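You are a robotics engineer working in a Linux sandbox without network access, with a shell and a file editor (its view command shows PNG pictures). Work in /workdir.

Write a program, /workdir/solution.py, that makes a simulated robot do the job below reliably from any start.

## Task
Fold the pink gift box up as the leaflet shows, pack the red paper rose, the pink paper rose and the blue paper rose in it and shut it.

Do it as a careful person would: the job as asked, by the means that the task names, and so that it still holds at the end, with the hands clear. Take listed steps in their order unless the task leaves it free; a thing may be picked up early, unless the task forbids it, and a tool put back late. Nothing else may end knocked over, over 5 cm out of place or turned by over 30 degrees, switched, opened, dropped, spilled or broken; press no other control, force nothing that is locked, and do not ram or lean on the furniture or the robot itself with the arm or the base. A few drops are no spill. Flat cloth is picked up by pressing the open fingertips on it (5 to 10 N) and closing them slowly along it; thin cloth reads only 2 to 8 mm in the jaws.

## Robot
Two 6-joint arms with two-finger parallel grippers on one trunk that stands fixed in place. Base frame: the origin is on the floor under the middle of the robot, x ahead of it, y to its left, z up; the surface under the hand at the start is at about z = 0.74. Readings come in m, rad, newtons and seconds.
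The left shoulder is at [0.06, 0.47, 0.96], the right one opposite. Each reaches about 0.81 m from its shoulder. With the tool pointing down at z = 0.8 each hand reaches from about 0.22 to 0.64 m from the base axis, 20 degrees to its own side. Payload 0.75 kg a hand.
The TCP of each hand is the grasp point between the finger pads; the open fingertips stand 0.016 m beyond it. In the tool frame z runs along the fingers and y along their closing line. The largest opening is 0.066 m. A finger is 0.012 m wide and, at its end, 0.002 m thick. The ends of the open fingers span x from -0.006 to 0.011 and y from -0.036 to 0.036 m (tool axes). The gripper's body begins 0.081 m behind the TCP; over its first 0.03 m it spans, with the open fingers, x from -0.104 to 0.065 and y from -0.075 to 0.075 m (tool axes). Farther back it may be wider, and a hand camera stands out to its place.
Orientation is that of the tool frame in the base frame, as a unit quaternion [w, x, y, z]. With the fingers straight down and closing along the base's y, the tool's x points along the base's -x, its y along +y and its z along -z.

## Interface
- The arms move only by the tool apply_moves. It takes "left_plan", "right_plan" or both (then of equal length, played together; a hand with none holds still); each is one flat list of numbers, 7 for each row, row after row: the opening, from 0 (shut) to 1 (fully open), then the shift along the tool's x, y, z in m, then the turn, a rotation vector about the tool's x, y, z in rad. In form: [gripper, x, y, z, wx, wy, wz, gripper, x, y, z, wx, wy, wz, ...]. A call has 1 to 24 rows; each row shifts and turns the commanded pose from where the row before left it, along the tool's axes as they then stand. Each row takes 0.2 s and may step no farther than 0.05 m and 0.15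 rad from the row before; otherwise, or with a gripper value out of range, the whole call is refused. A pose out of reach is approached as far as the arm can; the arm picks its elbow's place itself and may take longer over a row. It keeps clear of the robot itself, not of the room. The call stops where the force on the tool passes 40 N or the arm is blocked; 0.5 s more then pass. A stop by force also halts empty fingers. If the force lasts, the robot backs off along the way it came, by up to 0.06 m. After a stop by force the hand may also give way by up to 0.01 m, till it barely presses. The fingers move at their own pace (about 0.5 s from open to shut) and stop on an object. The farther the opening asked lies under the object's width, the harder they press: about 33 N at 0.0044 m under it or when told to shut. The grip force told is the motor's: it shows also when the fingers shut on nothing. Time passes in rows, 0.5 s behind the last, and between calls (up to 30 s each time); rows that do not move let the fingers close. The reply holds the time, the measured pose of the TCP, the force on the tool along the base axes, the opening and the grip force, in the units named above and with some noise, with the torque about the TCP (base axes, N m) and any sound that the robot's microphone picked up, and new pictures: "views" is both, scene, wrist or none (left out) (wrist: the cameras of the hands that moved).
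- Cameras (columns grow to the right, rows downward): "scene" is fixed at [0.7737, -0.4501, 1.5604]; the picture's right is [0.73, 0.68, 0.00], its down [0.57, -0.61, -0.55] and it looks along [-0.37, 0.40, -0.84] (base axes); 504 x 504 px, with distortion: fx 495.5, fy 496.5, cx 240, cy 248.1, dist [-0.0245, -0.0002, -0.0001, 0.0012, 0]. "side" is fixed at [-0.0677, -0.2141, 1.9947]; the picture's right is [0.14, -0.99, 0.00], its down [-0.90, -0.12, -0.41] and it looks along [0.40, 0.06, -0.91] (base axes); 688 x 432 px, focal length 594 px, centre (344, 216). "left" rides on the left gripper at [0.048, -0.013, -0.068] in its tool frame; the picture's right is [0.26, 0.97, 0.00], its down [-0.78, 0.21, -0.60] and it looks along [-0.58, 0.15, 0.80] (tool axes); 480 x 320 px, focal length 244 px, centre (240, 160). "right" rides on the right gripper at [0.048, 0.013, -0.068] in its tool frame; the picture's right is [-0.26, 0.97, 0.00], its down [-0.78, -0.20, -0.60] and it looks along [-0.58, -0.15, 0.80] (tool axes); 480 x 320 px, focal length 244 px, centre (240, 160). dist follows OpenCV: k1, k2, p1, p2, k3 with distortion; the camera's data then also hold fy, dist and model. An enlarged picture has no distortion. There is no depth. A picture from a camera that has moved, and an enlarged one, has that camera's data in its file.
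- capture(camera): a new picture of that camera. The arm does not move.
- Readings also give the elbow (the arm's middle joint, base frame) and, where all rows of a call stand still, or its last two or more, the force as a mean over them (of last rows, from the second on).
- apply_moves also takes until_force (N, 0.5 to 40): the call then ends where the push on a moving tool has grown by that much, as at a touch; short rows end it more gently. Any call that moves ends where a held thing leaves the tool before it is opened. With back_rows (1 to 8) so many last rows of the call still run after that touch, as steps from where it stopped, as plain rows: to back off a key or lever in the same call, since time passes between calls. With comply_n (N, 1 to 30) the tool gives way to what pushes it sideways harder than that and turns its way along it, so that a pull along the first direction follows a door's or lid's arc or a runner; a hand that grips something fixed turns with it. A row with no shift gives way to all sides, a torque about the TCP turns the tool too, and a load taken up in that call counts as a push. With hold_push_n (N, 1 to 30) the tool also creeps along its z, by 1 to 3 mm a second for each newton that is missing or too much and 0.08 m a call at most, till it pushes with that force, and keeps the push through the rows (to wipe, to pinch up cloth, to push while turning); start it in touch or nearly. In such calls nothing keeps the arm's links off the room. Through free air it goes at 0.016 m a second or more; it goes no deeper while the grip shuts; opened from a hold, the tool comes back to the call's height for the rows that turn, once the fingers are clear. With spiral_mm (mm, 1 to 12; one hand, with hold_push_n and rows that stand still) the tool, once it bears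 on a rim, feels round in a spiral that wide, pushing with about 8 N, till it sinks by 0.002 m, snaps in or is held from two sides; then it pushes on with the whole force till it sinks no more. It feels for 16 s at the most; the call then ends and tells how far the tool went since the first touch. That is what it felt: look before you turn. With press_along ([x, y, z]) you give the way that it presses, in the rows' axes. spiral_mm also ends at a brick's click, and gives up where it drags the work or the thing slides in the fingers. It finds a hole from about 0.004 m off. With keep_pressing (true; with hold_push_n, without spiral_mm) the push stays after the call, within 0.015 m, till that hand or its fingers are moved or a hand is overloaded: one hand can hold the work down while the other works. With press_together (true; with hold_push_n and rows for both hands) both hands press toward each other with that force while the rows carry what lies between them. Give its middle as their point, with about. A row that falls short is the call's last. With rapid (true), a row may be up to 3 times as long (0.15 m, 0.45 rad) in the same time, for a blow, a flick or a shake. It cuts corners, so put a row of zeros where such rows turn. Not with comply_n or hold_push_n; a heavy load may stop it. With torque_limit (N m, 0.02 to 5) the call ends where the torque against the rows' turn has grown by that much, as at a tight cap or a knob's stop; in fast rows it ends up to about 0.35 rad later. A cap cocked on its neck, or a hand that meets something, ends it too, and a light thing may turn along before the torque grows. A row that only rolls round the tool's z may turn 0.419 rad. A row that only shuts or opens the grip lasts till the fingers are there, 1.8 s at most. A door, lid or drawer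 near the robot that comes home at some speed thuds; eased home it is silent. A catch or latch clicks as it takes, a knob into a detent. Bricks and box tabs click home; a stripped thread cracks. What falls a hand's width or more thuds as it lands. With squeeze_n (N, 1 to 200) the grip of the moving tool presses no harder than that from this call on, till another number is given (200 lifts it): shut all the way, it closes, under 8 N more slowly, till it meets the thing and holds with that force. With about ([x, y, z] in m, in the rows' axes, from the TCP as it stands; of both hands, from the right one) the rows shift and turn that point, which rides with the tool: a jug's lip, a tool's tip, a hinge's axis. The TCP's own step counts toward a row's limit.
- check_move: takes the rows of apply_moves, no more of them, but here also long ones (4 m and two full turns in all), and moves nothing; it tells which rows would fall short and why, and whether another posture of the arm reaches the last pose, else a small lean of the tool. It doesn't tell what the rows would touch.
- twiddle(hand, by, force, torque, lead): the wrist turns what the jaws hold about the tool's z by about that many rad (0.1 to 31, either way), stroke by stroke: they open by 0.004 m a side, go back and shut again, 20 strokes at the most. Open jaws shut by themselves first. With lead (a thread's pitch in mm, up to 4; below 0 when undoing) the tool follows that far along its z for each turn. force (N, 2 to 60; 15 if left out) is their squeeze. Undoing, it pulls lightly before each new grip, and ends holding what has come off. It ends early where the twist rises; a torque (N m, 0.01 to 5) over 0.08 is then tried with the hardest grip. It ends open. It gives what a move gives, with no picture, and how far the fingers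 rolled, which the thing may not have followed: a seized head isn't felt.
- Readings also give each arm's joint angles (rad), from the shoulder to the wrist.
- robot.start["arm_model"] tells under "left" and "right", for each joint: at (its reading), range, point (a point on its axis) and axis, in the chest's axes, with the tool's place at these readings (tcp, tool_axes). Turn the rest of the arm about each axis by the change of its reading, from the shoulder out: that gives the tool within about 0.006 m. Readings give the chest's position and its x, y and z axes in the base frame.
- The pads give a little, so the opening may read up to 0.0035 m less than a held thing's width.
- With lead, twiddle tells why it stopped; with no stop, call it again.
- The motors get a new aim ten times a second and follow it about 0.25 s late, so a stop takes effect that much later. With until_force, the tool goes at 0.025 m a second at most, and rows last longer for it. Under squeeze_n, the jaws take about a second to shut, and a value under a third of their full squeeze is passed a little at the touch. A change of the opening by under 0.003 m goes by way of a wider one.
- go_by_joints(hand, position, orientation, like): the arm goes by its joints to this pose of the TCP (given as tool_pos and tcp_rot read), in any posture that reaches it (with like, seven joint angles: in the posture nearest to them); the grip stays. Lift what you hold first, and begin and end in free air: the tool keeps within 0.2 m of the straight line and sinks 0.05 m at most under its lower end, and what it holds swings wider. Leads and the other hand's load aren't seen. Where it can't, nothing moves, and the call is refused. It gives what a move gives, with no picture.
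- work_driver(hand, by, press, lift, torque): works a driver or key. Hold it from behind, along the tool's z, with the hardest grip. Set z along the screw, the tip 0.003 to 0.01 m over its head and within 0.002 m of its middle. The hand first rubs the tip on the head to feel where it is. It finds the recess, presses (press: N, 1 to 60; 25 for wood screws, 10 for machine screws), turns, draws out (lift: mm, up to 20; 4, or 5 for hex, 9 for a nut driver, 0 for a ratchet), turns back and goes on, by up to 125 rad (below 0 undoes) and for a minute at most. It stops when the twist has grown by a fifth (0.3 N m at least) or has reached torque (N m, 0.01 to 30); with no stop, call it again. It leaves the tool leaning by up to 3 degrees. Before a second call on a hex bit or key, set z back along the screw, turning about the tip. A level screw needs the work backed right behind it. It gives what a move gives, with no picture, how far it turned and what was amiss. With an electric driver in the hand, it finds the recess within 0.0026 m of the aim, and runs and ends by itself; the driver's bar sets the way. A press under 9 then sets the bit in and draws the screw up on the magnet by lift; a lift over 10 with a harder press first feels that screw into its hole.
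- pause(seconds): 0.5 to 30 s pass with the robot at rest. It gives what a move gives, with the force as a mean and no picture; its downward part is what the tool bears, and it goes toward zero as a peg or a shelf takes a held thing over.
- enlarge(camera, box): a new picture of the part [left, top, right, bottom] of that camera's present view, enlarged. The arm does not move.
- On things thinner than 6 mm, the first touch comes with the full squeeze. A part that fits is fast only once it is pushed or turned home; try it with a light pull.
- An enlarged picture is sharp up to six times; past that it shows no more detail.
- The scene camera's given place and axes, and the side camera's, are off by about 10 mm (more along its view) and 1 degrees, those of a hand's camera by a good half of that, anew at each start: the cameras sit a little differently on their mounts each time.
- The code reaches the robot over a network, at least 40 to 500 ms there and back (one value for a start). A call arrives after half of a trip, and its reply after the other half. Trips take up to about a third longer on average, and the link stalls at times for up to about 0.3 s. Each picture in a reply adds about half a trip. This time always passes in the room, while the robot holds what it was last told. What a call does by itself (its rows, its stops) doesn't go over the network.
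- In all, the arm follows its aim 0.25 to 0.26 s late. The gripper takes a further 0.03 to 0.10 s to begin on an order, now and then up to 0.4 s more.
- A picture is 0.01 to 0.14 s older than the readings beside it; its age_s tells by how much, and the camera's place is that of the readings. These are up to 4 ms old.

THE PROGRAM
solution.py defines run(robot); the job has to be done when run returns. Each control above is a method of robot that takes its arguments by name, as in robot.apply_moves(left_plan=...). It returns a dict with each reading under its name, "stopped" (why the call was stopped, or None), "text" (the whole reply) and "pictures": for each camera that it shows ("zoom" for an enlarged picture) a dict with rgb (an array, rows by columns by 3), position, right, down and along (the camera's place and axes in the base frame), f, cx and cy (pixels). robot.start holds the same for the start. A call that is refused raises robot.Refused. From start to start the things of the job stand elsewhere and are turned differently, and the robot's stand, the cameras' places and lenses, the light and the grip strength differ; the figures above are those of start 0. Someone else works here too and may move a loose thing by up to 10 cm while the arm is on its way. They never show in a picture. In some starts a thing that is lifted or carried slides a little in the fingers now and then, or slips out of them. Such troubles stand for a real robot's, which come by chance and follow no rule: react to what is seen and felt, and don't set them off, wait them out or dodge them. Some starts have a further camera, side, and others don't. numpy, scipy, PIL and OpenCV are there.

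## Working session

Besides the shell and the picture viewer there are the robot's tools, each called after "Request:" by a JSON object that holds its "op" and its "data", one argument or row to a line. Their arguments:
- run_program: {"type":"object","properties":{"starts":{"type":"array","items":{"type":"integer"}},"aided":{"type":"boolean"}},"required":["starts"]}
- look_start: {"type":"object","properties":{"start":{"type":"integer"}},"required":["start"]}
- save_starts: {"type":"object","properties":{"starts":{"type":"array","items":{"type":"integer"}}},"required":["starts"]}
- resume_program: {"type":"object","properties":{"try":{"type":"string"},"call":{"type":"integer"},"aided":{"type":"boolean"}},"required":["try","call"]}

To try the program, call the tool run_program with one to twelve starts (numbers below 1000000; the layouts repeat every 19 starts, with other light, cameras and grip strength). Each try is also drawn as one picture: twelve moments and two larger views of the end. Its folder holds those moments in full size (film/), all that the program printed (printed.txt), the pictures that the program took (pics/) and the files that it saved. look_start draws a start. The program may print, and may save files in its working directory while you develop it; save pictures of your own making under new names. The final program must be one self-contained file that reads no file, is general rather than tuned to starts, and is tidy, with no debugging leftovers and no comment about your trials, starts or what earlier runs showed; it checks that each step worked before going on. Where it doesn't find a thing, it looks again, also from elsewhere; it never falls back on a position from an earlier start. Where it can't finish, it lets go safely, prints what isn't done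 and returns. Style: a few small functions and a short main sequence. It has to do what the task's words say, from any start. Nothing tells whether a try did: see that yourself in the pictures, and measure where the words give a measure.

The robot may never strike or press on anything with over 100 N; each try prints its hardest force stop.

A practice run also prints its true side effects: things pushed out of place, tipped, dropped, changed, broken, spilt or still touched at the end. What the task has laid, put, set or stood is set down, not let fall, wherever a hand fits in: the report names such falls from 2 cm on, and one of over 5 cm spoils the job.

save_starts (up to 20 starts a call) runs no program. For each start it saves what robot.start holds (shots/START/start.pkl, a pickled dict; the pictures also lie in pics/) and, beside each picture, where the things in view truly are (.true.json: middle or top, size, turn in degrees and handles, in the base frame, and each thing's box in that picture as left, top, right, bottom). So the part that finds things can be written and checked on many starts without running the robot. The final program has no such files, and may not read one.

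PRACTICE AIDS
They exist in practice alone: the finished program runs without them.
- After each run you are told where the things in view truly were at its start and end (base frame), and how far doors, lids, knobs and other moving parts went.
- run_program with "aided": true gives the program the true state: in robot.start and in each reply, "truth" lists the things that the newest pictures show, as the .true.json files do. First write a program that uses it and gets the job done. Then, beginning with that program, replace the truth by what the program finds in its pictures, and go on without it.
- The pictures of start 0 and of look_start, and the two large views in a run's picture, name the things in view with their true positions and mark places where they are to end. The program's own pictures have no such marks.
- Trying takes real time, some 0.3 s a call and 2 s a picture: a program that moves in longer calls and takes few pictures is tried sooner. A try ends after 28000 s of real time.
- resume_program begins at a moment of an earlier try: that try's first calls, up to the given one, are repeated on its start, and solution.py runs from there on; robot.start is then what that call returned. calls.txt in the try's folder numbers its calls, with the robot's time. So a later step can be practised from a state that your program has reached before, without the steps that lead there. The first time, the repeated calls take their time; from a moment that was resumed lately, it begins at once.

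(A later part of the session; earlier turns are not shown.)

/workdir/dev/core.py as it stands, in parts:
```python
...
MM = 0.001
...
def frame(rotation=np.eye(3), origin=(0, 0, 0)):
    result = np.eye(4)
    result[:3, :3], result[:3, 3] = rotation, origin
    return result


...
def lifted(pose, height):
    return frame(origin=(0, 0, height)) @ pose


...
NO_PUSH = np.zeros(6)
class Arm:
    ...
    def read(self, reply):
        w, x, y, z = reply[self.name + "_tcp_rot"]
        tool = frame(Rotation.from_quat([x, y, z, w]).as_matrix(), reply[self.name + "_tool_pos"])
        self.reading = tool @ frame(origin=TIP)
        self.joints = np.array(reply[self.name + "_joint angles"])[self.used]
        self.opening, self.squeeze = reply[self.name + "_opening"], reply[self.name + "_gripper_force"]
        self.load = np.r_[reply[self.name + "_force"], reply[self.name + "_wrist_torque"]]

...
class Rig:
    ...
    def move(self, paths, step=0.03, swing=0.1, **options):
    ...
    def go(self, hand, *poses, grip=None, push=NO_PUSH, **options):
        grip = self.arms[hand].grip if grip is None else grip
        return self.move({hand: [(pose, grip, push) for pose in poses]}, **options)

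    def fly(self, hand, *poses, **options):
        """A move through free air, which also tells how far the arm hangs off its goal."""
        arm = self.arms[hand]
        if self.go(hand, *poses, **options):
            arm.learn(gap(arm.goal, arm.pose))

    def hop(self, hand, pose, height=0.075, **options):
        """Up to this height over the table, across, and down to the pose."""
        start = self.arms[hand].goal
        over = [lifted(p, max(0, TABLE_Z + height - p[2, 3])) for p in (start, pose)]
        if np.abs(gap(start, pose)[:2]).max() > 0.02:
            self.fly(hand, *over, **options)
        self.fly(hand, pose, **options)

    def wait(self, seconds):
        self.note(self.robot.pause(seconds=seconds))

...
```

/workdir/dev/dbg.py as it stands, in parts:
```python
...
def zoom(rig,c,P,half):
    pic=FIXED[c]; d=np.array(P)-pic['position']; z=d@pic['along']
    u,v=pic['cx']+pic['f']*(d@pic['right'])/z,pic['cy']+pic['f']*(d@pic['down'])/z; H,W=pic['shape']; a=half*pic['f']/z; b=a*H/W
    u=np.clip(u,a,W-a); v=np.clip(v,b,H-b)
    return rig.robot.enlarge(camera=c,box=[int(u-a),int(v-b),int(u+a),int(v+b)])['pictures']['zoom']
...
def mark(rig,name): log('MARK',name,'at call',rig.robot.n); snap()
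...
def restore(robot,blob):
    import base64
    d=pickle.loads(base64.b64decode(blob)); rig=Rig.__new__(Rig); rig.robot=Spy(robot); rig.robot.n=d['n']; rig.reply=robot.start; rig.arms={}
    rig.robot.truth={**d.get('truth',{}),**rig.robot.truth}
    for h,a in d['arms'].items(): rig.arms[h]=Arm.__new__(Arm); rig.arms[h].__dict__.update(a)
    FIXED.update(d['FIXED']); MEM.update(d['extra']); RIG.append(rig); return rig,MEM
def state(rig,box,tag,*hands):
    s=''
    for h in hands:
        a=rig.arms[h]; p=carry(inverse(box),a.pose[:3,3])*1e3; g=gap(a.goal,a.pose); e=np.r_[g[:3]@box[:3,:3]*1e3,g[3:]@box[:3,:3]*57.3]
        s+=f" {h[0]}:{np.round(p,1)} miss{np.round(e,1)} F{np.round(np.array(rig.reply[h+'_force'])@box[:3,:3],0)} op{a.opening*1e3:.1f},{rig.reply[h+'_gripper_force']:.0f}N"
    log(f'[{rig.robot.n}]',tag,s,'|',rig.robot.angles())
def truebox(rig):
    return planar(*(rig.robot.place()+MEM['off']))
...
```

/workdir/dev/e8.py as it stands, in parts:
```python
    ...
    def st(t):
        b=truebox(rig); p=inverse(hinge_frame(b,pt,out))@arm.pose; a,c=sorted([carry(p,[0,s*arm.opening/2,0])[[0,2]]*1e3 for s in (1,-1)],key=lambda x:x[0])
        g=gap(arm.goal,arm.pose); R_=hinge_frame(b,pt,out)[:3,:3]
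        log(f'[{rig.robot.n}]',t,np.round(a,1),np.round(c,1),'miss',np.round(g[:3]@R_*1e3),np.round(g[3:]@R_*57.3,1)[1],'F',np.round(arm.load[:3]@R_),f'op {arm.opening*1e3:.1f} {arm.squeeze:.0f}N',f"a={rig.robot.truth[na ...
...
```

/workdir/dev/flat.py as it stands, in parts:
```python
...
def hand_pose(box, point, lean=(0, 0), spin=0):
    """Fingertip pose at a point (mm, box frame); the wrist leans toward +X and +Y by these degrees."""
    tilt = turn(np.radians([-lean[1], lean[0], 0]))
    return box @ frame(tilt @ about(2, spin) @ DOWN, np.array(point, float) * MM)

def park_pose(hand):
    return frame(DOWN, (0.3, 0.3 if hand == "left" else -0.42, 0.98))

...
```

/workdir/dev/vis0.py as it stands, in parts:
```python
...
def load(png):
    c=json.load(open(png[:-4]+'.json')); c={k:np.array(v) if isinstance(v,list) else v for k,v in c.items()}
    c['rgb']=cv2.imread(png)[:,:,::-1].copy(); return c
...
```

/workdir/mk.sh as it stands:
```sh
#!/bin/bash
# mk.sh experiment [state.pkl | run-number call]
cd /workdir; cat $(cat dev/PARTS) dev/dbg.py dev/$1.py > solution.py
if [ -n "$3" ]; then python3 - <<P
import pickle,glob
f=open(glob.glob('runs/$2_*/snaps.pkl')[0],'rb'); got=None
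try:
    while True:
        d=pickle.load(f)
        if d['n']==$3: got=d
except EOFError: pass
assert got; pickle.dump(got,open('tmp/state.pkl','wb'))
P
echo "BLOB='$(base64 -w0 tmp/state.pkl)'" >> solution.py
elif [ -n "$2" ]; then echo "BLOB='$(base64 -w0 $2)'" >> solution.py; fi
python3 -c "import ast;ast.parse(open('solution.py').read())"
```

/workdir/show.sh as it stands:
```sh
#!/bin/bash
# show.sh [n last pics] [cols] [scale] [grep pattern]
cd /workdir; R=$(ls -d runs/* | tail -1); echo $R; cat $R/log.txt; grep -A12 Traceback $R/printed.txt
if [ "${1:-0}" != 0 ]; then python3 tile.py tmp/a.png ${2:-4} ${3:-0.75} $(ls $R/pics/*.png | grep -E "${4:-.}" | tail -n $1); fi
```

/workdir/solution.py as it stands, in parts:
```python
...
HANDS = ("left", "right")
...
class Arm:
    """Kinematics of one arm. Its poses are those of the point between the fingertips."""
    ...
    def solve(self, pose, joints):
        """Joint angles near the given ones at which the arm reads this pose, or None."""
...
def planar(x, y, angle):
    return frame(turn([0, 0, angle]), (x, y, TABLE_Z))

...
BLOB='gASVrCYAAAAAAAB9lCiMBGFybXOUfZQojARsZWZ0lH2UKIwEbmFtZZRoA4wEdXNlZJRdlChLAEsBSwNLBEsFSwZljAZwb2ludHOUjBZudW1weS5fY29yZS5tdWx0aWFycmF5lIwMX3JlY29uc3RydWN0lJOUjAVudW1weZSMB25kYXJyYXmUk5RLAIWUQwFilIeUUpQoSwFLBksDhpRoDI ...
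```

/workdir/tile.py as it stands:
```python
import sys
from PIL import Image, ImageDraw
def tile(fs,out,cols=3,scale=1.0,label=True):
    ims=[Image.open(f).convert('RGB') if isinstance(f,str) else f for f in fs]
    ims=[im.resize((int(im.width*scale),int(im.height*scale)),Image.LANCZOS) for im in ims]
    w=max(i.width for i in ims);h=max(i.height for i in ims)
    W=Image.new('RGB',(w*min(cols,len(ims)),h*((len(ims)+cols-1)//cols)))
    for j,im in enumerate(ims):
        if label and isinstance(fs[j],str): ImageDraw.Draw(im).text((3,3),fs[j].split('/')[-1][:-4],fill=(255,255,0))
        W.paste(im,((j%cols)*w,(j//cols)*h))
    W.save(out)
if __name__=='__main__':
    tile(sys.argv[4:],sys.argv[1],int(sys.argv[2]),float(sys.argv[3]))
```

```bash
cd /workdir; ./show.sh | cut -c1-150 | head -60
```

```text
runs/030_start1
[126] press [-40.3   2.6] [25.7  1.5] miss [ 1. -1.  0.] -0.2 F [ 1.  1. 25.] op 66.0 1N a=75.4 [0.35, -0.063] 170.0
[127] close [-39.3   2.3] [7.6 1.7] miss [ 1. -1.  0.] -0.3 F [ 3.  4. 25.] op 47.0 0N a=75.4 [0.35, -0.063] 170.0
[128] top [ 33.  23. 148.] reach 42.0 [-37.6   4. ] [-17.1  17.5] miss [ 4. -1.  1.] -0.2 F [ 3.  2. 20.] op 24.5 4N a=138.3 [0.35, -0.063] 170.0
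[130] off [-38.1  50.3] [28.3 50.2] miss [-0. -2. -2.] 0.1 F [-4. -7.  0.] op 66.4 0N a=82.9 [0.346, -0.065] 170.0
MARK far at call 130
[134] press [-18.9   2.6] [47.5  0.2] miss [-0.  2.  0.] -0.1 F [-1. -3. 23.] op 66.4 0N a=0.4 [0.346, -0.065] 170.0
[135] close [-18.9   2.3] [43.8  0.1] miss [ 1.  2. -0.] -0.3 F [ 0.  1. 20.] op 62.7 8N a=0.5 [0.345, -0.065] 171.0
[136] seat -3.4 [-18.9   2.3] [43.6 -0.3] miss [0. 2. 0.] -1.0 F [-1. -3. 26.] op 62.6 9N a=-0.1 [0.345, -0.065] 171.0
[137] top [16. 61. 27.] reach 21.3 [-19.3   2.6] [35.1 18.6] miss [-1.  2. -0.] -0.8 F [ 2.  4. 21.] op 56.7 0N a=0.2 [0.344, -0.065] 171.0
[139] off [-20.1  49.9] [44.2 50.3] miss [-1.  0. -2.] -0.4 F [-2. -7. -2.] op 64.3 0N a=0.2 [0.344, -0.065] 171.0
[142] press [-17.    2.6] [47.3  0.6] miss [ 1. -0.  0.] -0.4 F [ 1.  4. 18.] op 64.3 1N a=0.2 [0.344, -0.065] 171.0
[144] close [-16.8   2.3] [43.7  0.5] miss [ 2. -0.  0.] -0.5 F [ 1.  2. 19.] op 60.5 9N a=0.3 [0.344, -0.065] 171.0
[145] seat -3.7 [-17.7   2.2] [42.8 -0.9] miss [ 2. -0.  0.] -0.8 F [-0. -2. 22.] op 60.6 10N a=0.0 [0.343, -0.065] 171.0
[146] top [16. 59. 27.] reach 19.1 [-17.8   2.4] [38.3 19. ] miss [ 1.  0. -1.] -0.2 F [ 2.  0. 18.] op 58.5 9N a=27.7 [0.343, -0.065] 171.0
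[148] off [-20.7  51. ] [45.3 51.1] miss [-0. -1. -1.] -0.1 F [-3. -8. -3.] op 66.0 0N a=10.1 [0.342, -0.066] 171.0
[151] press [-18.    2.2] [47.9  1.5] miss [1. 2. 0.] -0.5 F [ 1.  6. 23.] op 65.9 0N a=10.1 [0.342, -0.066] 171.0
[152] close [-17.5   2.1] [42.9  1.5] miss [ 1.  1. -0.] -0.5 F [ 2.  9. 24.] op 60.4 3N a=10.2 [0.342, -0.066] 171.0
[153] top [35. 52. 64.] reach 19.8 [-15.7   3. ] [26.  32.3] miss [ 4.  1. -1.] -0.2 F [ 5.  8. 25.] op 51.0 2N a=60.0 [0.342, -0.066] 171.0
[155] off [-20.4  48.3] [45.3 48.5] miss [-0. -1. -4.] -0.2 F [-2. -7. -2.] op 65.7 0N a=30.5 [0.341, -0.066] 171.0
[158] press [-23.8   2.3] [41.9  1.5] miss [1. 1. 0.] -0.3 F [ 1.  8. 23.] op 65.7 0N a=30.5 [0.342, -0.065] 171.0
[159] close [-23.9   2.1] [36.7  1.5] miss [ 1.  1. -0.] -0.5 F [ 2.  6. 25.] op 60.6 3N a=30.6 [0.341, -0.065] 171.0
[160] top [ 33.  14. 148.] reach 26.3 [-19.2   2.9] [-6.8 11.1] miss [ 7.  1. -0.] -0.4 F [ 4.  4. 22.] op 14.9 2N a=130.3 [0.341, -0.065] 171.0
[162] off [-22.6  49.9] [43.  50.1] miss [ 1. -1. -2.] -0.2 F [-2. -8. -3.] op 65.6 0N a=77.8 [0.343, -0.065] 171.0
MARK end at call 162
```

```bash
cd /workdir
cat >> dev/fold.py <<'P'

def pressing(force):
    return np.array([0, 0, -force, 0, 0, 0.0])

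def hold(rig, hand, box, point, lean=30, force=20):
    """Presses the box on the table with the shut fingers, leaning toward the hand's own side."""
    side = 1 if hand == "left" else -1
    def at(height):
        return hand_pose(box, (*point, height), (0, side * lean), side * 90)
    rig.hop(hand, at(50), grip=0)
    rig.fly(hand, at(9))
    rig.move({hand: [(at(3), 0, NO_PUSH), (at(3), 0, pressing(force))]})

def let_go(rig, hand):
    pose = rig.arms[hand].goal
    rig.go(hand, lifted(pose, 0.004), lifted(pose, 0.08))

def fold_ear(rig, hand, box, sx, sy, top, st):
    """sx, sy: the signs of the ear's corner."""
    def at(angle, height=43):
        a = np.radians(angle)
        waist = (sx * (71.5 - 31 * np.sin(a)), sy * (73.3 + 31 * np.cos(a)), height)
        return hand_pose(box, waist, (0, sy * 15), sy * 90) @ frame(origin=(0, 0, 14 * MM))
    rig.hop(hand, at(-55, 75), grip=0)
    rig.fly(hand, at(-55))
    rig.go(hand, *[at(a) for a in np.linspace(-40, 40, 6)]); st('half')
    rig.go(hand, *[at(a) for a in np.linspace(55, top - 17, 6)]); st('top')
    rig.wait(5)
    rig.go(hand, at(top - 40), at(top - 65), at(top - 85, 48), at(top - 85, 90)); st('off')
P
cat > dev/e10.py <<'P'
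def run(robot):
    rig,ex=restore(robot,BLOB)
    for worker,holder,sy in (('right','left',-1),('left','right',1)):
        box=truebox(rig)
        rig.hop(worker,hand_pose(box,(0,sy*200,100),(0,sy*15),sy*90),grip=0)
        hold(rig,holder,box,(0,-sy*40)); state(rig,box,'hold',holder)
        for sx in (1,-1):
            box=truebox(rig)
            fold_ear(rig,worker,box,sx,sy,143,lambda t: (state(rig,box,t,worker), t=='top' and zoom(rig,'side',box[:3,3],0.16)))
        let_go(rig,holder); mark(rig,'ears')
P
./mk.sh e10 030 162; python3 dry.py 1 2>&1 | tail -3
```

```text
dry ok
```

Request:
{"op": "resume_program", "data": {
  "try": "030_start1",
  "call": 162,
  "aided": true
}}

```text
start 1: the program ran to its end; ended at 368 s after 47 calls; force stops 0; side effects: none; picture: runs/031_start1/film.png
truly, at the start (base frame, m): pink gift box middle [0.354, -0.061, 0.741], turned 171.0 degrees; paper rose middle [0.533, 0.154, 0.753], turned -14.0 degrees; pink gift box inside top [0.354, -0.063, 0.743], turned 171.0 degrees; paper rose middle [0.345, 0.172, 0.754], turned 61.0 degrees; paper rose middle [0.631, 0.075, 0.754], turned 99.0 degrees; glue applicator middle [0.52, 0.275, 0.804], turned -90.0 degrees; fringed pompom middle [0.39, 0.3, 0.751], turned 90.0 degrees; pink gift box inner wall middle [0.378, 0.084, 0.741], turned to 0.0 degrees (shut 90.0, open 0.0); pink gift box wall top middle [0.374, 0.06, 0.741], turned to 0.0 degrees (shut 90.0, open 0.0); pink gift box back wall middle [0.338, -0.158, 0.741], turned to -0.0 degrees (shut 90.0, open 0.0); pink gift box right back ear middle [0.247, -0.143, 0.741], turned to 0.0 degrees (shut 90.0, open 0.0); pink gift box front wall middle [0.37, 0.036, 0.741], turned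 to -0.0 degrees (shut 90.0, open 0.0); pink gift box right front ear middle [0.278, 0.052, 0.741], turned to -0.0 degrees (shut 90.0, open 0.0); pink gift box right side middle [0.262, -0.047, 0.741], turned to -0.0 degrees (shut 90.0, open 0.0); pink gift box left back ear middle [0.43, -0.173, 0.741], turned to 0.0 degrees (shut 90.0, open 0.0); pink gift box lid middle [0.324, -0.25, 0.741], turned to 0.0 degrees (shut 90.0, open 0.0)
truly, at the end (base frame, m): pink gift box middle [0.365, -0.068, 0.742], turned 171.0 degrees; paper rose middle [0.533, 0.154, 0.753], turned -14.0 degrees; pink gift box inside top [0.364, -0.07, 0.743], turned 171.0 degrees; paper rose middle [0.345, 0.172, 0.754], turned 61.0 degrees; paper rose middle [0.631, 0.075, 0.754], turned 99.0 degrees; pink gift box right front ear middle [0.306, 0.043, 0.763], turned to 1.4 degrees (shut 90.0, open 0.0); pink gift box back wall middle [0.349, -0.165, 0.741], turned to -0.0 degrees (shut 90.0, open 0.0); pink gift box right back ear middle [0.274, -0.152, 0.762], turned to 0.5 degrees (shut 90.0, open 0.0); pink gift box front wall middle [0.38, 0.029, 0.742], turned to 0.3 degrees (shut 90.0, open 0.0); pink gift box right side middle [0.29, -0.056, 0.763], turned to 77.8 degrees (shut 90.0, open 0.0); pink gift box wall top middle [0.384, 0.054, 0.742], turned to 0.8 degrees (shut 90.0, open 0.0); pink gift box left back ear middle [0.423, -0.176, 0.763], turned to -0.2 degrees (shut 90.0, open 0.0); pink gift box left side middle [0.438, -0.08, 0.763], turned to 82.8 degrees (shut 90.0, open 0.0); pink gift box inner wall middle [0.388, 0.078, 0.743], turned to 1.2 degrees (shut 90.0, open 0.0); pink gift box left front ear middle [0.453, 0.019, 0.763], turned to 1.4 degrees (shut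 90.0, open 0.0); pink gift box lid middle [0.335, -0.257, 0.742], turned to 0.0 degrees (shut 90.0, open 0.0)
truly, parts that move: pink gift box inner wall turns from 90 (shut) to 0 (open) degrees: 0 at the start, 0 to 2.4 on the way, 1.2 at the end; pink gift box wall top turns from 90 (shut) to 0 (open) degrees: 0 at the start, -0.1 to 1 on the way, 0.8 at the end; pink gift box back wall turns from 90 (shut) to 0 (open) degrees: -0 at the start, -3.4 to 1.1 on the way, -0 at the end; pink gift box right back ear turns from 90 (shut) to 0 (open) degrees: 0 at the start, -0.2 to 12.5 on the way, 0.5 at the end; pink gift box front wall turns from 90 (shut) to 0 (open) degrees: -0 at the start, -4.3 to 1 on the way, 0.3 at the end; pink gift box right front ear turns from 90 (shut) to 0 (open) degrees: -0 at the start, -0.5 to 12.5 on the way, 1.4 at the end; pink gift box right side turns from 90 (shut) to 0 (open) degrees: -0 at the start, -0.1 to 133.6 on the way, 77.8 at the end; pink gift box left back ear turns from 90 (shut) to 0 (open) degrees: 0 at the start, -11.8 to 12 on the way, -0.2 at the end
```

```bash
cd /workdir; ./show.sh 4 2 0.9 zoom | cut -c1-250 | head -60
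```

```text
runs/031_start1
[169] hold  l:[ 2.8 38.3  6. ] miss[ 2.8 -1.7  3.  -0.4 -0.6 -0.2] F[-6.  7. 18.] op0.0,26N | Ls=82.6 Rs=77.8 LF=0.4 RF=-0.3 LB=0.7 RB=-0.2 fw=0.6 box=[0.345, -0.067, 0.741],171.0,0
[173] half  r:[ 60.5 -99.9  28.3] miss[ 8.9 -6.5 -1.2 -0.  -0.  -1.1] F[ 7.  3. -3.] op0.0,26N | Ls=106.5 Rs=77.8 LF=0.4 RF=-0.3 LB=12.0 fw=0.6 bw=-2.0 lid=1.5 box=[0.345, -0.067, 0.742],171.0,0
[174] top  r:[ 49.8 -54.1  28.9] miss[ 3.4 -2.6 -0.6 -0.1 -0.  -0. ] F[-1. -5.  2.] op0.0,26N | Ls=131.3 Rs=77.8 LF=-0.6 RF=-0.3 LB=0.2 RB=-0.2 fw=0.6 box=[0.344, -0.067, 0.741],171.0,0
[177] off  r:[ 47.3 -88.5  72.8] miss[ 2.1 -2.4 -3.7 -0.6  0.4  0.2] F[ 1. -0. -4.] op0.0,26N | Ls=83.0 Rs=77.7 LF=-0.7 RF=-0.3 LB=1.4 RB=-0.2 fw=0.5 box=[0.344, -0.068, 0.741],170.0,0
[181] half  r:[-59.2 -97.   27.1] miss[-7.6 -3.6 -2.3 -0.5  1.   0.4] F[-6. -8.  4.] op0.0,25N | Ls=82.9 Rs=111.0 LF=-0.7 RF=-0.3 RB=12.5 fw=0.9 bw=-3.4 lid=2.7 box=[0.345, -0.068, 0.742],170.0,1
[182] top  r:[-51.2 -54.6  26.3] miss[-4.8 -3.1 -3.2 -0.4  0.9  0. ] F[-4. -5.  2.] op0.0,26N | Ls=82.9 Rs=116.3 LF=-0.7 RF=-0.5 LB=1.4 RB=1.4 fw=1.0 box=[0.352, -0.066, 0.741],174.0,0
[185] off  r:[-45.2 -87.   74.3] miss[-0.  -0.9 -2.2 -0.2  0.6 -0.6] F[-1. -1. -4.] op0.0,26N | Ls=82.8 Rs=77.9 LF=-0.7 RF=-0.5 LB=1.4 RB=1.3 fw=0.9 box=[0.354, -0.067, 0.741],176.0,0
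MARK ears at call 186
[192] hold  r:[ -1.8 -39.7   5. ] miss[-1.8  0.3  2.   0.2  0.7 -0. ] F[-5. -6. 18.] op0.0,26N | Ls=82.8 Rs=77.8 LF=-0.7 RF=-0.5 LB=1.4 RB=1.3 fw=0.6 bw=0.2 lid=-0.2 box=[0.354, -0.063, 0.741],176.0,0
[196] half  l:[ 61.4 102.3  25.8] miss[ 9.9  8.9 -3.6  0.4  0.   1.2] F[10. -6. -3.] op0.0,26N | Ls=107.4 Rs=77.7 LF=11.3 RF=-0.5 LB=1.3 RB=1.3 fw=-2.1 wt=0.4 iw=1.2 bw=0.7 lid=-0.2 box=[0.354, -0.063, 0.742],176.0,1
[197] top  l:[61.7 64.6 32.8] miss[15.3 13.1  3.3  0.4 -0.6  1.5] F[-3.  8.  3.] op0.0,25N | Ls=113.1 Rs=77.7 LF=10.5 RF=-0.5 LB=1.3 RB=1.3 fw=-3.2 wt=0.7 iw=1.7 bw=1.0 lid=-0.2 box=[0.354, -0.063, 0.742],176.0,1
[200] off  l:[44.7 87.3 73.4] miss[-0.5  1.2 -3.1  0.5  0.3 -0.3] F[-0. -1. -4.] op0.0,26N | Ls=83.0 Rs=77.7 LF=1.4 RF=-0.5 LB=-0.2 RB=1.3 wt=0.5 iw=1.2 box=[0.354, -0.062, 0.741],176.0,0
[204] half  l:[-61.2  95.4  26.6] miss[-9.6  2.  -2.9  0.8  1.1 -1.3] F[-9.  9.  6.] op0.0,25N | Ls=82.9 Rs=114.0 LF=1.4 RF=12.5 LB=-0.2 RB=1.1 fw=-4.3 wt=1.0 iw=2.4 bw=1.1 box=[0.354, -0.062, 0.743],176.0,1
[205] top  l:[-49.1  54.7  25.9] miss[-2.7  3.2 -3.6  0.7  0.8 -0.2] F[-5.  7.  2.] op0.0,26N | Ls=82.9 Rs=112.6 LF=1.4 LB=-0.2 RB=0.5 fw=0.3 wt=0.8 iw=1.2 box=[0.366, -0.068, 0.741],171.0,0
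[208] off  l:[-45.1  86.   72.6] miss[ 0.1 -0.1 -3.9  0.3  0.4 -0.3] F[-0. -0. -4.] op0.0,25N | Ls=82.8 Rs=78.0 LF=1.4 RF=1.4 LB=-0.2 RB=0.5 fw=0.3 wt=0.8 iw=1.2 bw=0.3 lid=-0.3 box=[0.366, -0.068, 0.741],171.0,0
MARK ears at call 209
```

View /workdir/tmp/a.png

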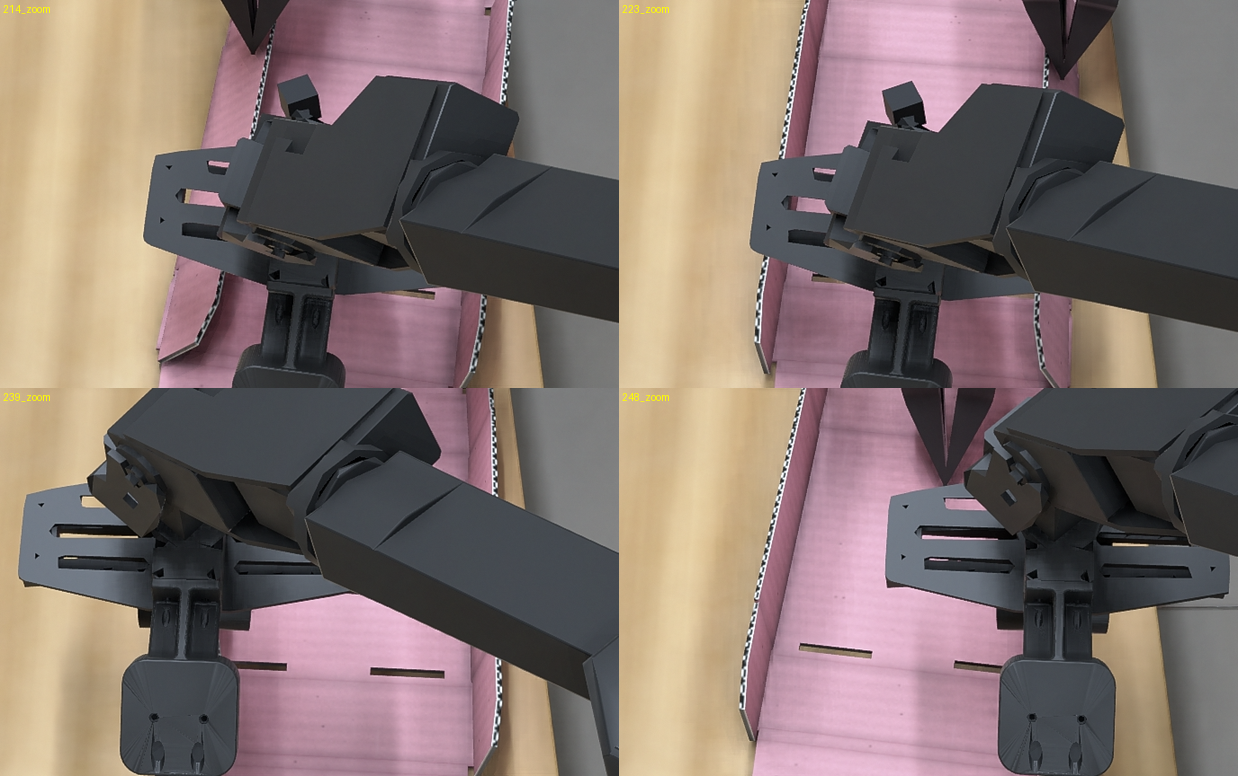

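```bash
cd /workdir; cat > tmp/q.py <<'P'
import runpy,pickle,numpy as np
G=runpy.run_path('/workdir/solution.py'); globals().update(G)
st=pickle.load(open('/workdir/shots/1/start.pkl','rb'))
for h in HANDS:
    a=Arm(st,h); print(h,np.degrees(a.limits).round().tolist())
    for pt in ((0,100 if h=='left' else -100,20),):
        q=a.joints
        for sp in (0,-60,-90):
            q=a.solve(hand_pose(planar(.36,-.06,0),pt,(0,0),sp),q); print(sp,np.degrees(q).round())
P
cd tmp; python3 q.py
```

```text
left [[-172.0, 172.0], [-101.0, 67.0], [5.0, 175.0], [-172.0, 172.0], [-102.0, 123.0], [-172.0, 172.0]]
0 [55. 48. 71.  0. 62. 55.]
-60 [55. 48. 70. -0. 62. -5.]
-90 [ 55.  48.  70.  -0.  62. -35.]
right [[-172.0, 172.0], [-101.0, 67.0], [5.0, 175.0], [-172.0, 172.0], [-102.0, 123.0], [-172.0, 172.0]]
0 [ 46.  33. 100.   0.  47.  46.]
-60 [ 46.  33. 101.   0.  47. 105.]
-90 [ 46.  32. 101.   0.  47. 136.]
```

```bash
cd /workdir; python3 - <<'P'
s=open('/workdir/dev/fold.py').read()
s=s[:s.index('def fold_ear')]+'''def fold_ear(rig, hand, box, sx, sy, top, st):
    """sx, sy: the signs of the ear's corner."""
    def at(angle, height=24):
        a = np.radians(angle)
        return hand_pose(box, (sx * (71.5 - 36 * np.sin(a)), sy * (73.3 + 36 * np.cos(a)), height), (0, 0), sx * sy * (angle - 90))
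    over = frame(origin=box[:3, 0] * sx * 0.005)
    rig.hop(hand, hand_pose(box, (sx * 60, sy * 110, 75)), grip=0.45)
    rig.fly(hand, over @ at(0, 60))
    rig.fly(hand, over @ at(0))
    rig.go(hand, at(0), grip=0.01); st('pinch')
    rig.go(hand, *[at(a) for a in np.linspace(0, 70, 6)[1:]], swing=0.14); st('half')
    rig.go(hand, *[at(a) for a in np.linspace(70, top, 6)[1:]], swing=0.14); st('top')
    rig.wait(5)
    rig.go(hand, *[at(a) for a in np.linspace(top, 88, 4)[1:]], swing=0.14)
    rig.go(hand, at(88), grip=0.35)
    rig.go(hand, at(88, 75)); st('off')
'''
open('/workdir/dev/fold.py','w').write(s)
s=open('/workdir/dev/e10.py').read()
s=s.replace("hold(rig,holder,box,(0,-sy*40))","hold(rig,holder,box,(0,100 if sy<0 else -140),20)").replace("(0,sy*15),sy*90),grip=0)","(0,0),0),grip=0.45)")
open('/workdir/dev/e10.py','w').write(s)
P
./mk.sh e10 030 162; python3 dry.py 1 2>&1 | tail -3
```

```text
  File "/workdir/solution.py", line 177, in reach
    raise Failed(f"the {self.name} arm does not reach {np.round(pose[:3, 3], 3)}")
<run_path>.Failed: the left arm does not reach [ 0.408 -0.015  0.764]
```

Request:
{"op": "resume_program", "data": {
  "try": "030_start1",
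  "call": 162,
  "aided": true
}}

```text
start 1: the program crashed; ended at 368 s after 43 calls; force stops 0; side effects: gift lid is still touched; gift left front ear is still touched; picture: runs/032_start1/film.png
truly, at the start (base frame, m): pink gift box middle [0.354, -0.061, 0.741], turned 171.0 degrees; paper rose middle [0.533, 0.154, 0.753], turned -14.0 degrees; pink gift box inside top [0.354, -0.063, 0.743], turned 171.0 degrees; paper rose middle [0.345, 0.172, 0.754], turned 61.0 degrees; paper rose middle [0.631, 0.075, 0.754], turned 99.0 degrees; glue applicator middle [0.52, 0.275, 0.804], turned -90.0 degrees; fringed pompom middle [0.39, 0.3, 0.751], turned 90.0 degrees; pink gift box inner wall middle [0.378, 0.084, 0.741], turned to 0.0 degrees (shut 90.0, open 0.0); pink gift box wall top middle [0.374, 0.06, 0.741], turned to 0.0 degrees (shut 90.0, open 0.0); pink gift box back wall middle [0.338, -0.158, 0.741], turned to -0.0 degrees (shut 90.0, open 0.0); pink gift box right back ear middle [0.247, -0.143, 0.741], turned to 0.0 degrees (shut 90.0, open 0.0); pink gift box front wall middle [0.37, 0.036, 0.741], turned to -0.0 degrees (shut 90.0, open 0.0); pink gift box right front ear middle [0.278, 0.052, 0.741], turned to -0.0 degrees (shut 90.0, open 0.0); pink gift box right side middle [0.262, -0.047, 0.741], turned to -0.0 degrees (shut 90.0, open 0.0); pink gift box left back ear middle [0.43, -0.173, 0.741], turned to 0.0 degrees (shut 90.0, open 0.0); pink gift box lid middle [0.324, -0.25, 0.741], turned to 0.0 degrees (shut 90.0, open 0.0)
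truly, at the end (base frame, m): pink gift box middle [0.345, -0.065, 0.743], turned 171.0 degrees; paper rose middle [0.533, 0.154, 0.753], turned -14.0 degrees; pink gift box inside top [0.345, -0.067, 0.745], turned 171.0 degrees; paper rose middle [0.345, 0.172, 0.754], turned 61.0 degrees; paper rose middle [0.631, 0.075, 0.754], turned 99.0 degrees; pink gift box left front ear middle [0.403, 0.01, 0.766], turned to 68.8 degrees (shut 90.0, open 0.0); pink gift box lid middle [0.317, -0.255, 0.741], turned to 0.9 degrees (shut 90.0, open 0.0); pink gift box back wall middle [0.331, -0.163, 0.742], turned to -0.1 degrees (shut 90.0, open 0.0); pink gift box front wall middle [0.36, 0.032, 0.744], turned to 0.0 degrees (shut 90.0, open 0.0); pink gift box wall top middle [0.364, 0.056, 0.745], turned to 0.5 degrees (shut 90.0, open 0.0); pink gift box inner wall middle [0.367, 0.081, 0.745], turned to 0.1 degrees (shut 90.0, open 0.0); pink gift box left back ear middle [0.381, -0.148, 0.764], turned to 83.2 degrees (shut 90.0, open 0.0); pink gift box right back ear middle [0.282, -0.133, 0.768], turned to 82.9 degrees (shut 90.0, open 0.0); pink gift box left side middle [0.416, -0.076, 0.765], turned to 89.7 degrees (shut 90.0, open 0.0); pink gift box right lid wing middle [0.234, -0.245, 0.741], turned to 0.1 degrees (shut 90.0, open 0.0); pink gift box left lid wing middle [0.399, -0.27, 0.742], turned to 0.1 degrees (shut 90.0, open 0.0)
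truly, parts that move: pink gift box inner wall turns from 90 (shut) to 0 (open) degrees: 0 at the start, 0 to 0.1 on the way, 0.1 at the end; pink gift box wall top turns from 90 (shut) to 0 (open) degrees: 0 at the start, -0.1 to 0.5 on the way, 0.5 at the end; pink gift box back wall turns from 90 (shut) to 0 (open) degrees: -0 at the start, -0.4 to 0.2 on the way, -0.1 at the end; pink gift box right back ear turns from 90 (shut) to 0 (open) degrees: 0 at the start, -0.2 to 142.3 on the way, 82.9 at the end; pink gift box front wall turns from 90 (shut) to 0 (open) degrees: -0 at the start, -0.1 to 0.6 on the way, 0 at the end; pink gift box right front ear turns from 90 (shut) to 0 (open) degrees: -0 at the start, -0.3 to -0 on the way, -0.2 at the end; pink gift box right side turns from 90 (shut) to 0 (open) degrees: -0 at the start, -0 to 90.8 on the way, 77.9 at the end; pink gift box left back ear turns from 90 (shut) to 0 (open) degrees: 0 at the start, -1.2 to 142.9 on the way, 83.2 at the end
Traceback (most recent call last):
  File "solution.py", line 681, in run
    fold_ear(rig,worker,box,sx,sy,143,lambda t: (state(rig,box,t,worker), t=='top' and zoom(rig,'side',box[:3,3],0.16)))
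    ~~~~~~~~^^^^^^^^^^^^^^^^^^^^^^^^^^^^^^^^^^^^^^^^^^^^^^^^^^^^^^^^^^^^^^^^^^^^^^^^^^^^^^^^^^^^^^^^^^^^^^^^^^^^^^^^^^^^
  File "solution.py", line 607, in fold_ear
    rig.go(hand, *[at(a) for a in np.linspace(70, top, 6)[1:]], swing=0.14); st('top')
    ~~~~~~^^^^^^^^^^^^^^^^^^^^^^^^^^^^^^^^^^^^^^^^^^^^^^^^^^^^^^^^^^^^^^^^^
  File "solution.py", line 246, in go
    return self.move({hand: [(pose, grip, push) for pose in poses]}, **options)
           ~~~~~~~~~^^^^^^^^^^^^^^^^^^^^^^^^^^^^^^^^^^^^^^^^^^^^^^^^^^^^^^^^^^^
  File "solution.py", line 230, in move
    rows = self.rows(paths, step, swing)
  File "solution.py", line 219, in rows
    row = arms[hand].row(nudged(start.goal, way * share), start.grip + (grip - start.grip) * share,
  File "solution.py", line 182, in row
    reading, joints = self.reach(pose, self.planned)
                      ~~~~~~~~~~^^^^^^^^^^^^^^^^^^^^
  File "solution.py", line 177, in reach
    raise Failed(f"the {self.name} arm does not reach {np.round(pose[:3, 3], 3)}")
<run_path>.Failed: the left arm does not reach [ 0.4   -0.02   0.764]
```

```bash
cd /workdir; ./show.sh | cut -c1-250 | head -60
```

```text
runs/032_start1
[168] hold  l:[ 0.6 99.8  4.8] miss[ 0.6 -0.2  1.8  0.  -0.2 -0. ] F[-6.  4. 16.] op0.0,26N | Ls=82.6 Rs=77.8 LF=0.4 RF=-0.3 LB=0.7 RB=-0.2 wt=0.4 box=[0.344, -0.066, 0.741],171.0,0
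[173] pinch  r:[  72.7 -110.2   23.9] miss[ 1.2 -0.9 -0.1 -0.2  0.2  0.5] F[ 1. -1.  8.] op2.0,33N | Ls=88.3 Rs=77.8 LF=0.4 RF=-0.3 LB=-1.2 wt=0.4 bw=0.2 box=[0.344, -0.066, 0.741],171.0,0
[174] half  r:[ 36.6 -85.9  24.2] miss[-1.1 -0.3  0.2 -0.1  0.   0.4] F[-4. -5.  5.] op1.9,33N | Ls=89.6 LF=0.4 RF=-0.3 LB=69.6 RB=-0.2 wt=0.5 box=[0.345, -0.066, 0.741],171.0,0
[175] top  r:[ 48.8 -43.3  24.3] miss[-1.   1.3  0.3  0.1  0.   0.6] F[-3. -3.  5.] op1.9,33N | Ls=89.6 Rs=77.8 LF=0.4 RF=-0.3 LB=142.2 RB=-0.2 wt=0.5 box=[0.345, -0.066, 0.741],171.0,0
[180] off  r:[ 36.1 -77.9  71.2] miss[ 0.6 -3.4 -3.8 -0.4  0.3 -0.1] F[-0. -0. -3.] op22.7,0N | Ls=83.1 Rs=77.8 LF=0.4 RF=-0.3 LB=83.3 RB=-0.2 wt=0.5 box=[0.345, -0.066, 0.741],171.0,0
[185] pinch  r:[ -72.8 -111.7   21.9] miss[-1.3 -2.4 -2.1 -0.6  0.5  0.5] F[-3. -6.  3.] op1.7,33N | Ls=83.0 Rs=90.5 LF=0.4 RF=-0.3 LB=83.3 RB=0.8 wt=0.5 box=[0.344, -0.067, 0.742],171.0,0
[186] half  r:[-36.7 -87.3  21.6] miss[ 0.9 -1.7 -2.4 -0.2  0.4 -0.8] F[-3. -2.  1.] op1.7,34N | Rs=90.8 LF=0.4 RF=-0.3 LB=83.3 RB=68.5 wt=0.5 bw=-0.2 box=[0.344, -0.067, 0.742],171.0,0
[187] top  r:[-48.2 -43.6  22.6] miss[ 1.7  0.9 -1.4  0.4 -0.1 -0.3] F[-0. -1. -0.] op1.8,33N | Ls=83.0 Rs=89.7 LF=0.4 RF=-0.3 LB=83.3 RB=141.7 wt=0.5 bw=-0.4 box=[0.345, -0.068, 0.742],171.0,0
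[192] off  r:[-34.6 -78.4  70.6] miss[ 0.9 -3.9 -4.4 -0.7  0.7  0.3] F[-1. -0. -4.] op22.6,0N | Ls=83.0 Rs=77.9 LF=0.4 RF=-0.2 LB=83.3 RB=82.9 wt=0.5 box=[0.345, -0.068, 0.741],171.0,0
MARK ears at call 193
[199] hold  r:[  -0.9 -137.7    4.5] miss[-0.9  2.3  1.5  0.8  0.1 -0.2] F[-3. -0. 12.] op0.0,26N | Ls=83.0 Rs=77.9 LF=0.4 RF=-0.2 LB=83.2 RB=82.9 wt=0.5 box=[0.346, -0.066, 0.742],171.0,0
[204] pinch  l:[ 68.6 109.8  18.3] miss[-2.9  0.5 -5.7  0.1  0.5  0.3] F[ 11. -10.   0.] op1.8,33N | Ls=89.7 LF=0.4 LB=83.2 RB=82.9 wt=0.5 lid=0.2 box=[0.346, -0.066, 0.742],171.0,0
[205] half  l:[36.4 87.2 20.6] miss[-1.2  1.6 -3.4  0.2  0.2 -0.5] F[-3.  5. -0.] op1.8,33N | Ls=89.7 LF=68.8 LB=83.2 RB=82.9 wt=0.5 lid=0.9 box=[0.345, -0.065, 0.743],171.0,1
Traceback (most recent call last):
  File "solution.py", line 681, in run
    fold_ear(rig,worker,box,sx,sy,143,lambda t: (state(rig,box,t,worker), t=='top' and zoom(rig,'side',box[:3,3],0.16)))
    ~~~~~~~~^^^^^^^^^^^^^^^^^^^^^^^^^^^^^^^^^^^^^^^^^^^^^^^^^^^^^^^^^^^^^^^^^^^^^^^^^^^^^^^^^^^^^^^^^^^^^^^^^^^^^^^^^^^^
  File "solution.py", line 607, in fold_ear
    rig.go(hand, *[at(a) for a in np.linspace(70, top, 6)[1:]], swing=0.14); st('top')
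    ~~~~~~^^^^^^^^^^^^^^^^^^^^^^^^^^^^^^^^^^^^^^^^^^^^^^^^^^^^^^^^^^^^^^^^^
  File "solution.py", line 246, in go
    return self.move({hand: [(pose, grip, push) for pose in poses]}, **options)
```

```bash
cd /workdir
cat >> dev/fold.py <<'P'

def shift_box(rig, box, target, sx, angle, hand="right"):
    """Slides the box by the raised side that stands at this angle."""
    def at(place, lift=0):
        a = np.radians(angle)
        return lifted(hand_pose(place, (sx * (71.5 + 23 * np.cos(a)), -20, 24), (sx * (90 - angle), 0), 90), lift * MM)
    rig.hop(hand, at(box, 40), grip=0.45)
    rig.fly(hand, at(box))
    rig.go(hand, at(box), grip=0)
    rig.go(hand, at(box, 2), at(target, 2), step=0.015, swing=0.05)
    rig.go(hand, at(target), grip=0.45)
    rig.go(hand, at(target, 55))
P
cat > dev/e10.py <<'P'
def run(robot):
    rig,ex=restore(robot,BLOB)
    rig.hop('left',park_pose('left'))
    shift_box(rig,truebox(rig),planar(.36,-.02,0),-1,78); state(rig,truebox(rig),'shift')
    for worker,holder,sy in (('left','right',1),):
        box=truebox(rig)
        hold(rig,holder,box,(0,100 if sy<0 else -140),20); state(rig,box,'hold',holder)
        for sx in (1,-1):
            box=truebox(rig)
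            fold_ear(rig,worker,box,sx,sy,148,lambda t: state(rig,box,t,worker))
        let_go(rig,holder); mark(rig,'ears')
    for c in ('side','scene'): zoom(rig,c,box[:3,3],0.16)
P
./mk.sh e10 032 193; python3 dry.py 1 2>&1 | tail -3
```

```text
  File "/workdir/solution.py", line 177, in reach
    raise Failed(f"the {self.name} arm does not reach {np.round(pose[:3, 3], 3)}")
<run_path>.Failed: the right arm does not reach [ 0.322 -0.158  0.816]
```

Request:
{"op": "resume_program", "data": {
  "try": "032_start1",
  "call": 193,
  "aided": true
}}

```text
start 1: the program crashed; ended at 360 s after 9 calls; force stops 0; side effects: none; picture: runs/033_start1/film.png
truly, at the start (base frame, m): pink gift box middle [0.354, -0.061, 0.741], turned 171.0 degrees; paper rose middle [0.533, 0.154, 0.753], turned -14.0 degrees; pink gift box inside top [0.354, -0.063, 0.743], turned 171.0 degrees; paper rose middle [0.345, 0.172, 0.754], turned 61.0 degrees; paper rose middle [0.631, 0.075, 0.754], turned 99.0 degrees; glue applicator middle [0.52, 0.275, 0.804], turned -90.0 degrees; fringed pompom middle [0.39, 0.3, 0.751], turned 90.0 degrees; pink gift box inner wall middle [0.378, 0.084, 0.741], turned to 0.0 degrees (shut 90.0, open 0.0); pink gift box wall top middle [0.374, 0.06, 0.741], turned to 0.0 degrees (shut 90.0, open 0.0); pink gift box back wall middle [0.338, -0.158, 0.741], turned to -0.0 degrees (shut 90.0, open 0.0); pink gift box right back ear middle [0.247, -0.143, 0.741], turned to 0.0 degrees (shut 90.0, open 0.0); pink gift box front wall middle [0.37, 0.036, 0.741], turned to -0.0 degrees (shut 90.0, open 0.0); pink gift box right front ear middle [0.278, 0.052, 0.741], turned to -0.0 degrees (shut 90.0, open 0.0);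 pink gift box right side middle [0.262, -0.047, 0.741], turned to -0.0 degrees (shut 90.0, open 0.0); pink gift box left back ear middle [0.43, -0.173, 0.741], turned to 0.0 degrees (shut 90.0, open 0.0); pink gift box lid middle [0.324, -0.25, 0.741], turned to 0.0 degrees (shut 90.0, open 0.0)
truly, at the end (base frame, m): pink gift box middle [0.354, -0.019, 0.742], turned 180.0 degrees; paper rose middle [0.533, 0.154, 0.753], turned -14.0 degrees; pink gift box inside top [0.354, -0.021, 0.743], turned 180.0 degrees; paper rose middle [0.345, 0.172, 0.754], turned 61.0 degrees; paper rose middle [0.631, 0.075, 0.754], turned 99.0 degrees; pink gift box right side middle [0.278, -0.018, 0.763], turned to 78.0 degrees (shut 90.0, open 0.0); pink gift box right back ear middle [0.302, -0.095, 0.767], turned to 82.9 degrees (shut 90.0, open 0.0); pink gift box right front ear middle [0.279, 0.082, 0.762], turned to -0.2 degrees (shut 90.0, open 0.0); pink gift box back wall middle [0.354, -0.117, 0.742], turned to -0.0 degrees (shut 90.0, open 0.0); pink gift box left back ear middle [0.404, -0.095, 0.766], turned to 83.2 degrees (shut 90.0, open 0.0); pink gift box front wall middle [0.355, 0.079, 0.741], turned to 0.0 degrees (shut 90.0, open 0.0); pink gift box left side middle [0.429, -0.019, 0.763], turned to 83.0 degrees (shut 90.0, open 0.0); pink gift box wall top middle [0.355, 0.104, 0.742], turned to 0.5 degrees (shut 90.0, open 0.0); pink gift box right lid wing middle [0.27, -0.212, 0.742], turned to -0.0 degrees (shut 90.0, open 0.0); pink gift box inner wall middle [0.355, 0.129, 0.742], turned to 0.1 degrees (shut 90.0, open 0.0); pink gift box left front ear middle [0.429, 0.081, 0.763], turned to 0.4 degrees (shut 90.0, open 0.0)
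truly, parts that move: pink gift box inner wall turns from 90 (shut) to 0 (open) degrees: 0 at the start, 0 to 0.1 on the way, 0.1 at the end; pink gift box wall top turns from 90 (shut) to 0 (open) degrees: 0 at the start, -0.1 to 0.5 on the way, 0.5 at the end; pink gift box back wall turns from 90 (shut) to 0 (open) degrees: -0 at the start, -0.4 to 0.2 on the way, -0 at the end; pink gift box right back ear turns from 90 (shut) to 0 (open) degrees: 0 at the start, -0.2 to 142.3 on the way, 82.9 at the end; pink gift box front wall turns from 90 (shut) to 0 (open) degrees: -0 at the start, -0.1 to 0.6 on the way, 0 at the end; pink gift box right front ear turns from 90 (shut) to 0 (open) degrees: -0 at the start, -0.3 to -0 on the way, -0.2 at the end; pink gift box right side turns from 90 (shut) to 0 (open) degrees: -0 at the start, -0 to 90.8 on the way, 78 at the end; pink gift box left back ear turns from 90 (shut) to 0 (open) degrees: 0 at the start, -1.2 to 142.9 on the way, 83.2 at the end
Traceback (most recent call last):
  File "solution.py", line 691, in run
    hold(rig,holder,box,(0,100 if sy<0 else -140),20); state(rig,box,'hold',holder)
    ~~~~^^^^^^^^^^^^^^^^^^^^^^^^^^^^^^^^^^^^^^^^^^^^^
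  File "solution.py", line 588, in hold
    rig.hop(hand, at(50), grip=0)
    ~~~~~~~^^^^^^^^^^^^^^^^^^^^^^
  File "solution.py", line 259, in hop
    self.fly(hand, *over, **options)
    ~~~~~~~~^^^^^^^^^^^^^^^^^^^^^^^^
  File "solution.py", line 251, in fly
    if self.go(hand, *poses, **options):
       ~~~~~~~^^^^^^^^^^^^^^^^^^^^^^^^^
  File "solution.py", line 246, in go
    return self.move({hand: [(pose, grip, push) for pose in poses]}, **options)
           ~~~~~~~~~^^^^^^^^^^^^^^^^^^^^^^^^^^^^^^^^^^^^^^^^^^^^^^^^^^^^^^^^^^^
  File "solution.py", line 230, in move
    rows = self.rows(paths, step, swing)
  File "solution.py", line 219, in rows
    row = arms[hand].row(nudged(start.goal, way * share), start.grip + (grip - start.grip) * share,
  File "solution.py", line 182, in row
    reading, joints = self.reach(pose, self.planned)
                      ~~~~~~~~~~^^^^^^^^^^^^^^^^^^^^
  File "solution.py", line 177, in reach
    raise Failed(f"the {self.name} arm does not reach {np.round(pose[:3, 3], 3)}")
<run_path>.Failed: the right arm does not reach [ 0.337 -0.126  0.816]
```

```bash
cd /workdir; ./show.sh | cut -c1-250 | head -60
```

```text
runs/033_start1
[202] shift  | Ls=83.0 Rs=78.0 LF=0.4 RF=-0.2 LB=83.2 RB=82.9 wt=0.5 box=[0.354, -0.019, 0.742],180.0,0
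Traceback (most recent call last):
  File "solution.py", line 691, in run
    hold(rig,holder,box,(0,100 if sy<0 else -140),20); state(rig,box,'hold',holder)
    ~~~~^^^^^^^^^^^^^^^^^^^^^^^^^^^^^^^^^^^^^^^^^^^^^
  File "solution.py", line 588, in hold
    rig.hop(hand, at(50), grip=0)
    ~~~~~~~^^^^^^^^^^^^^^^^^^^^^^
  File "solution.py", line 259, in hop
    self.fly(hand, *over, **options)
```

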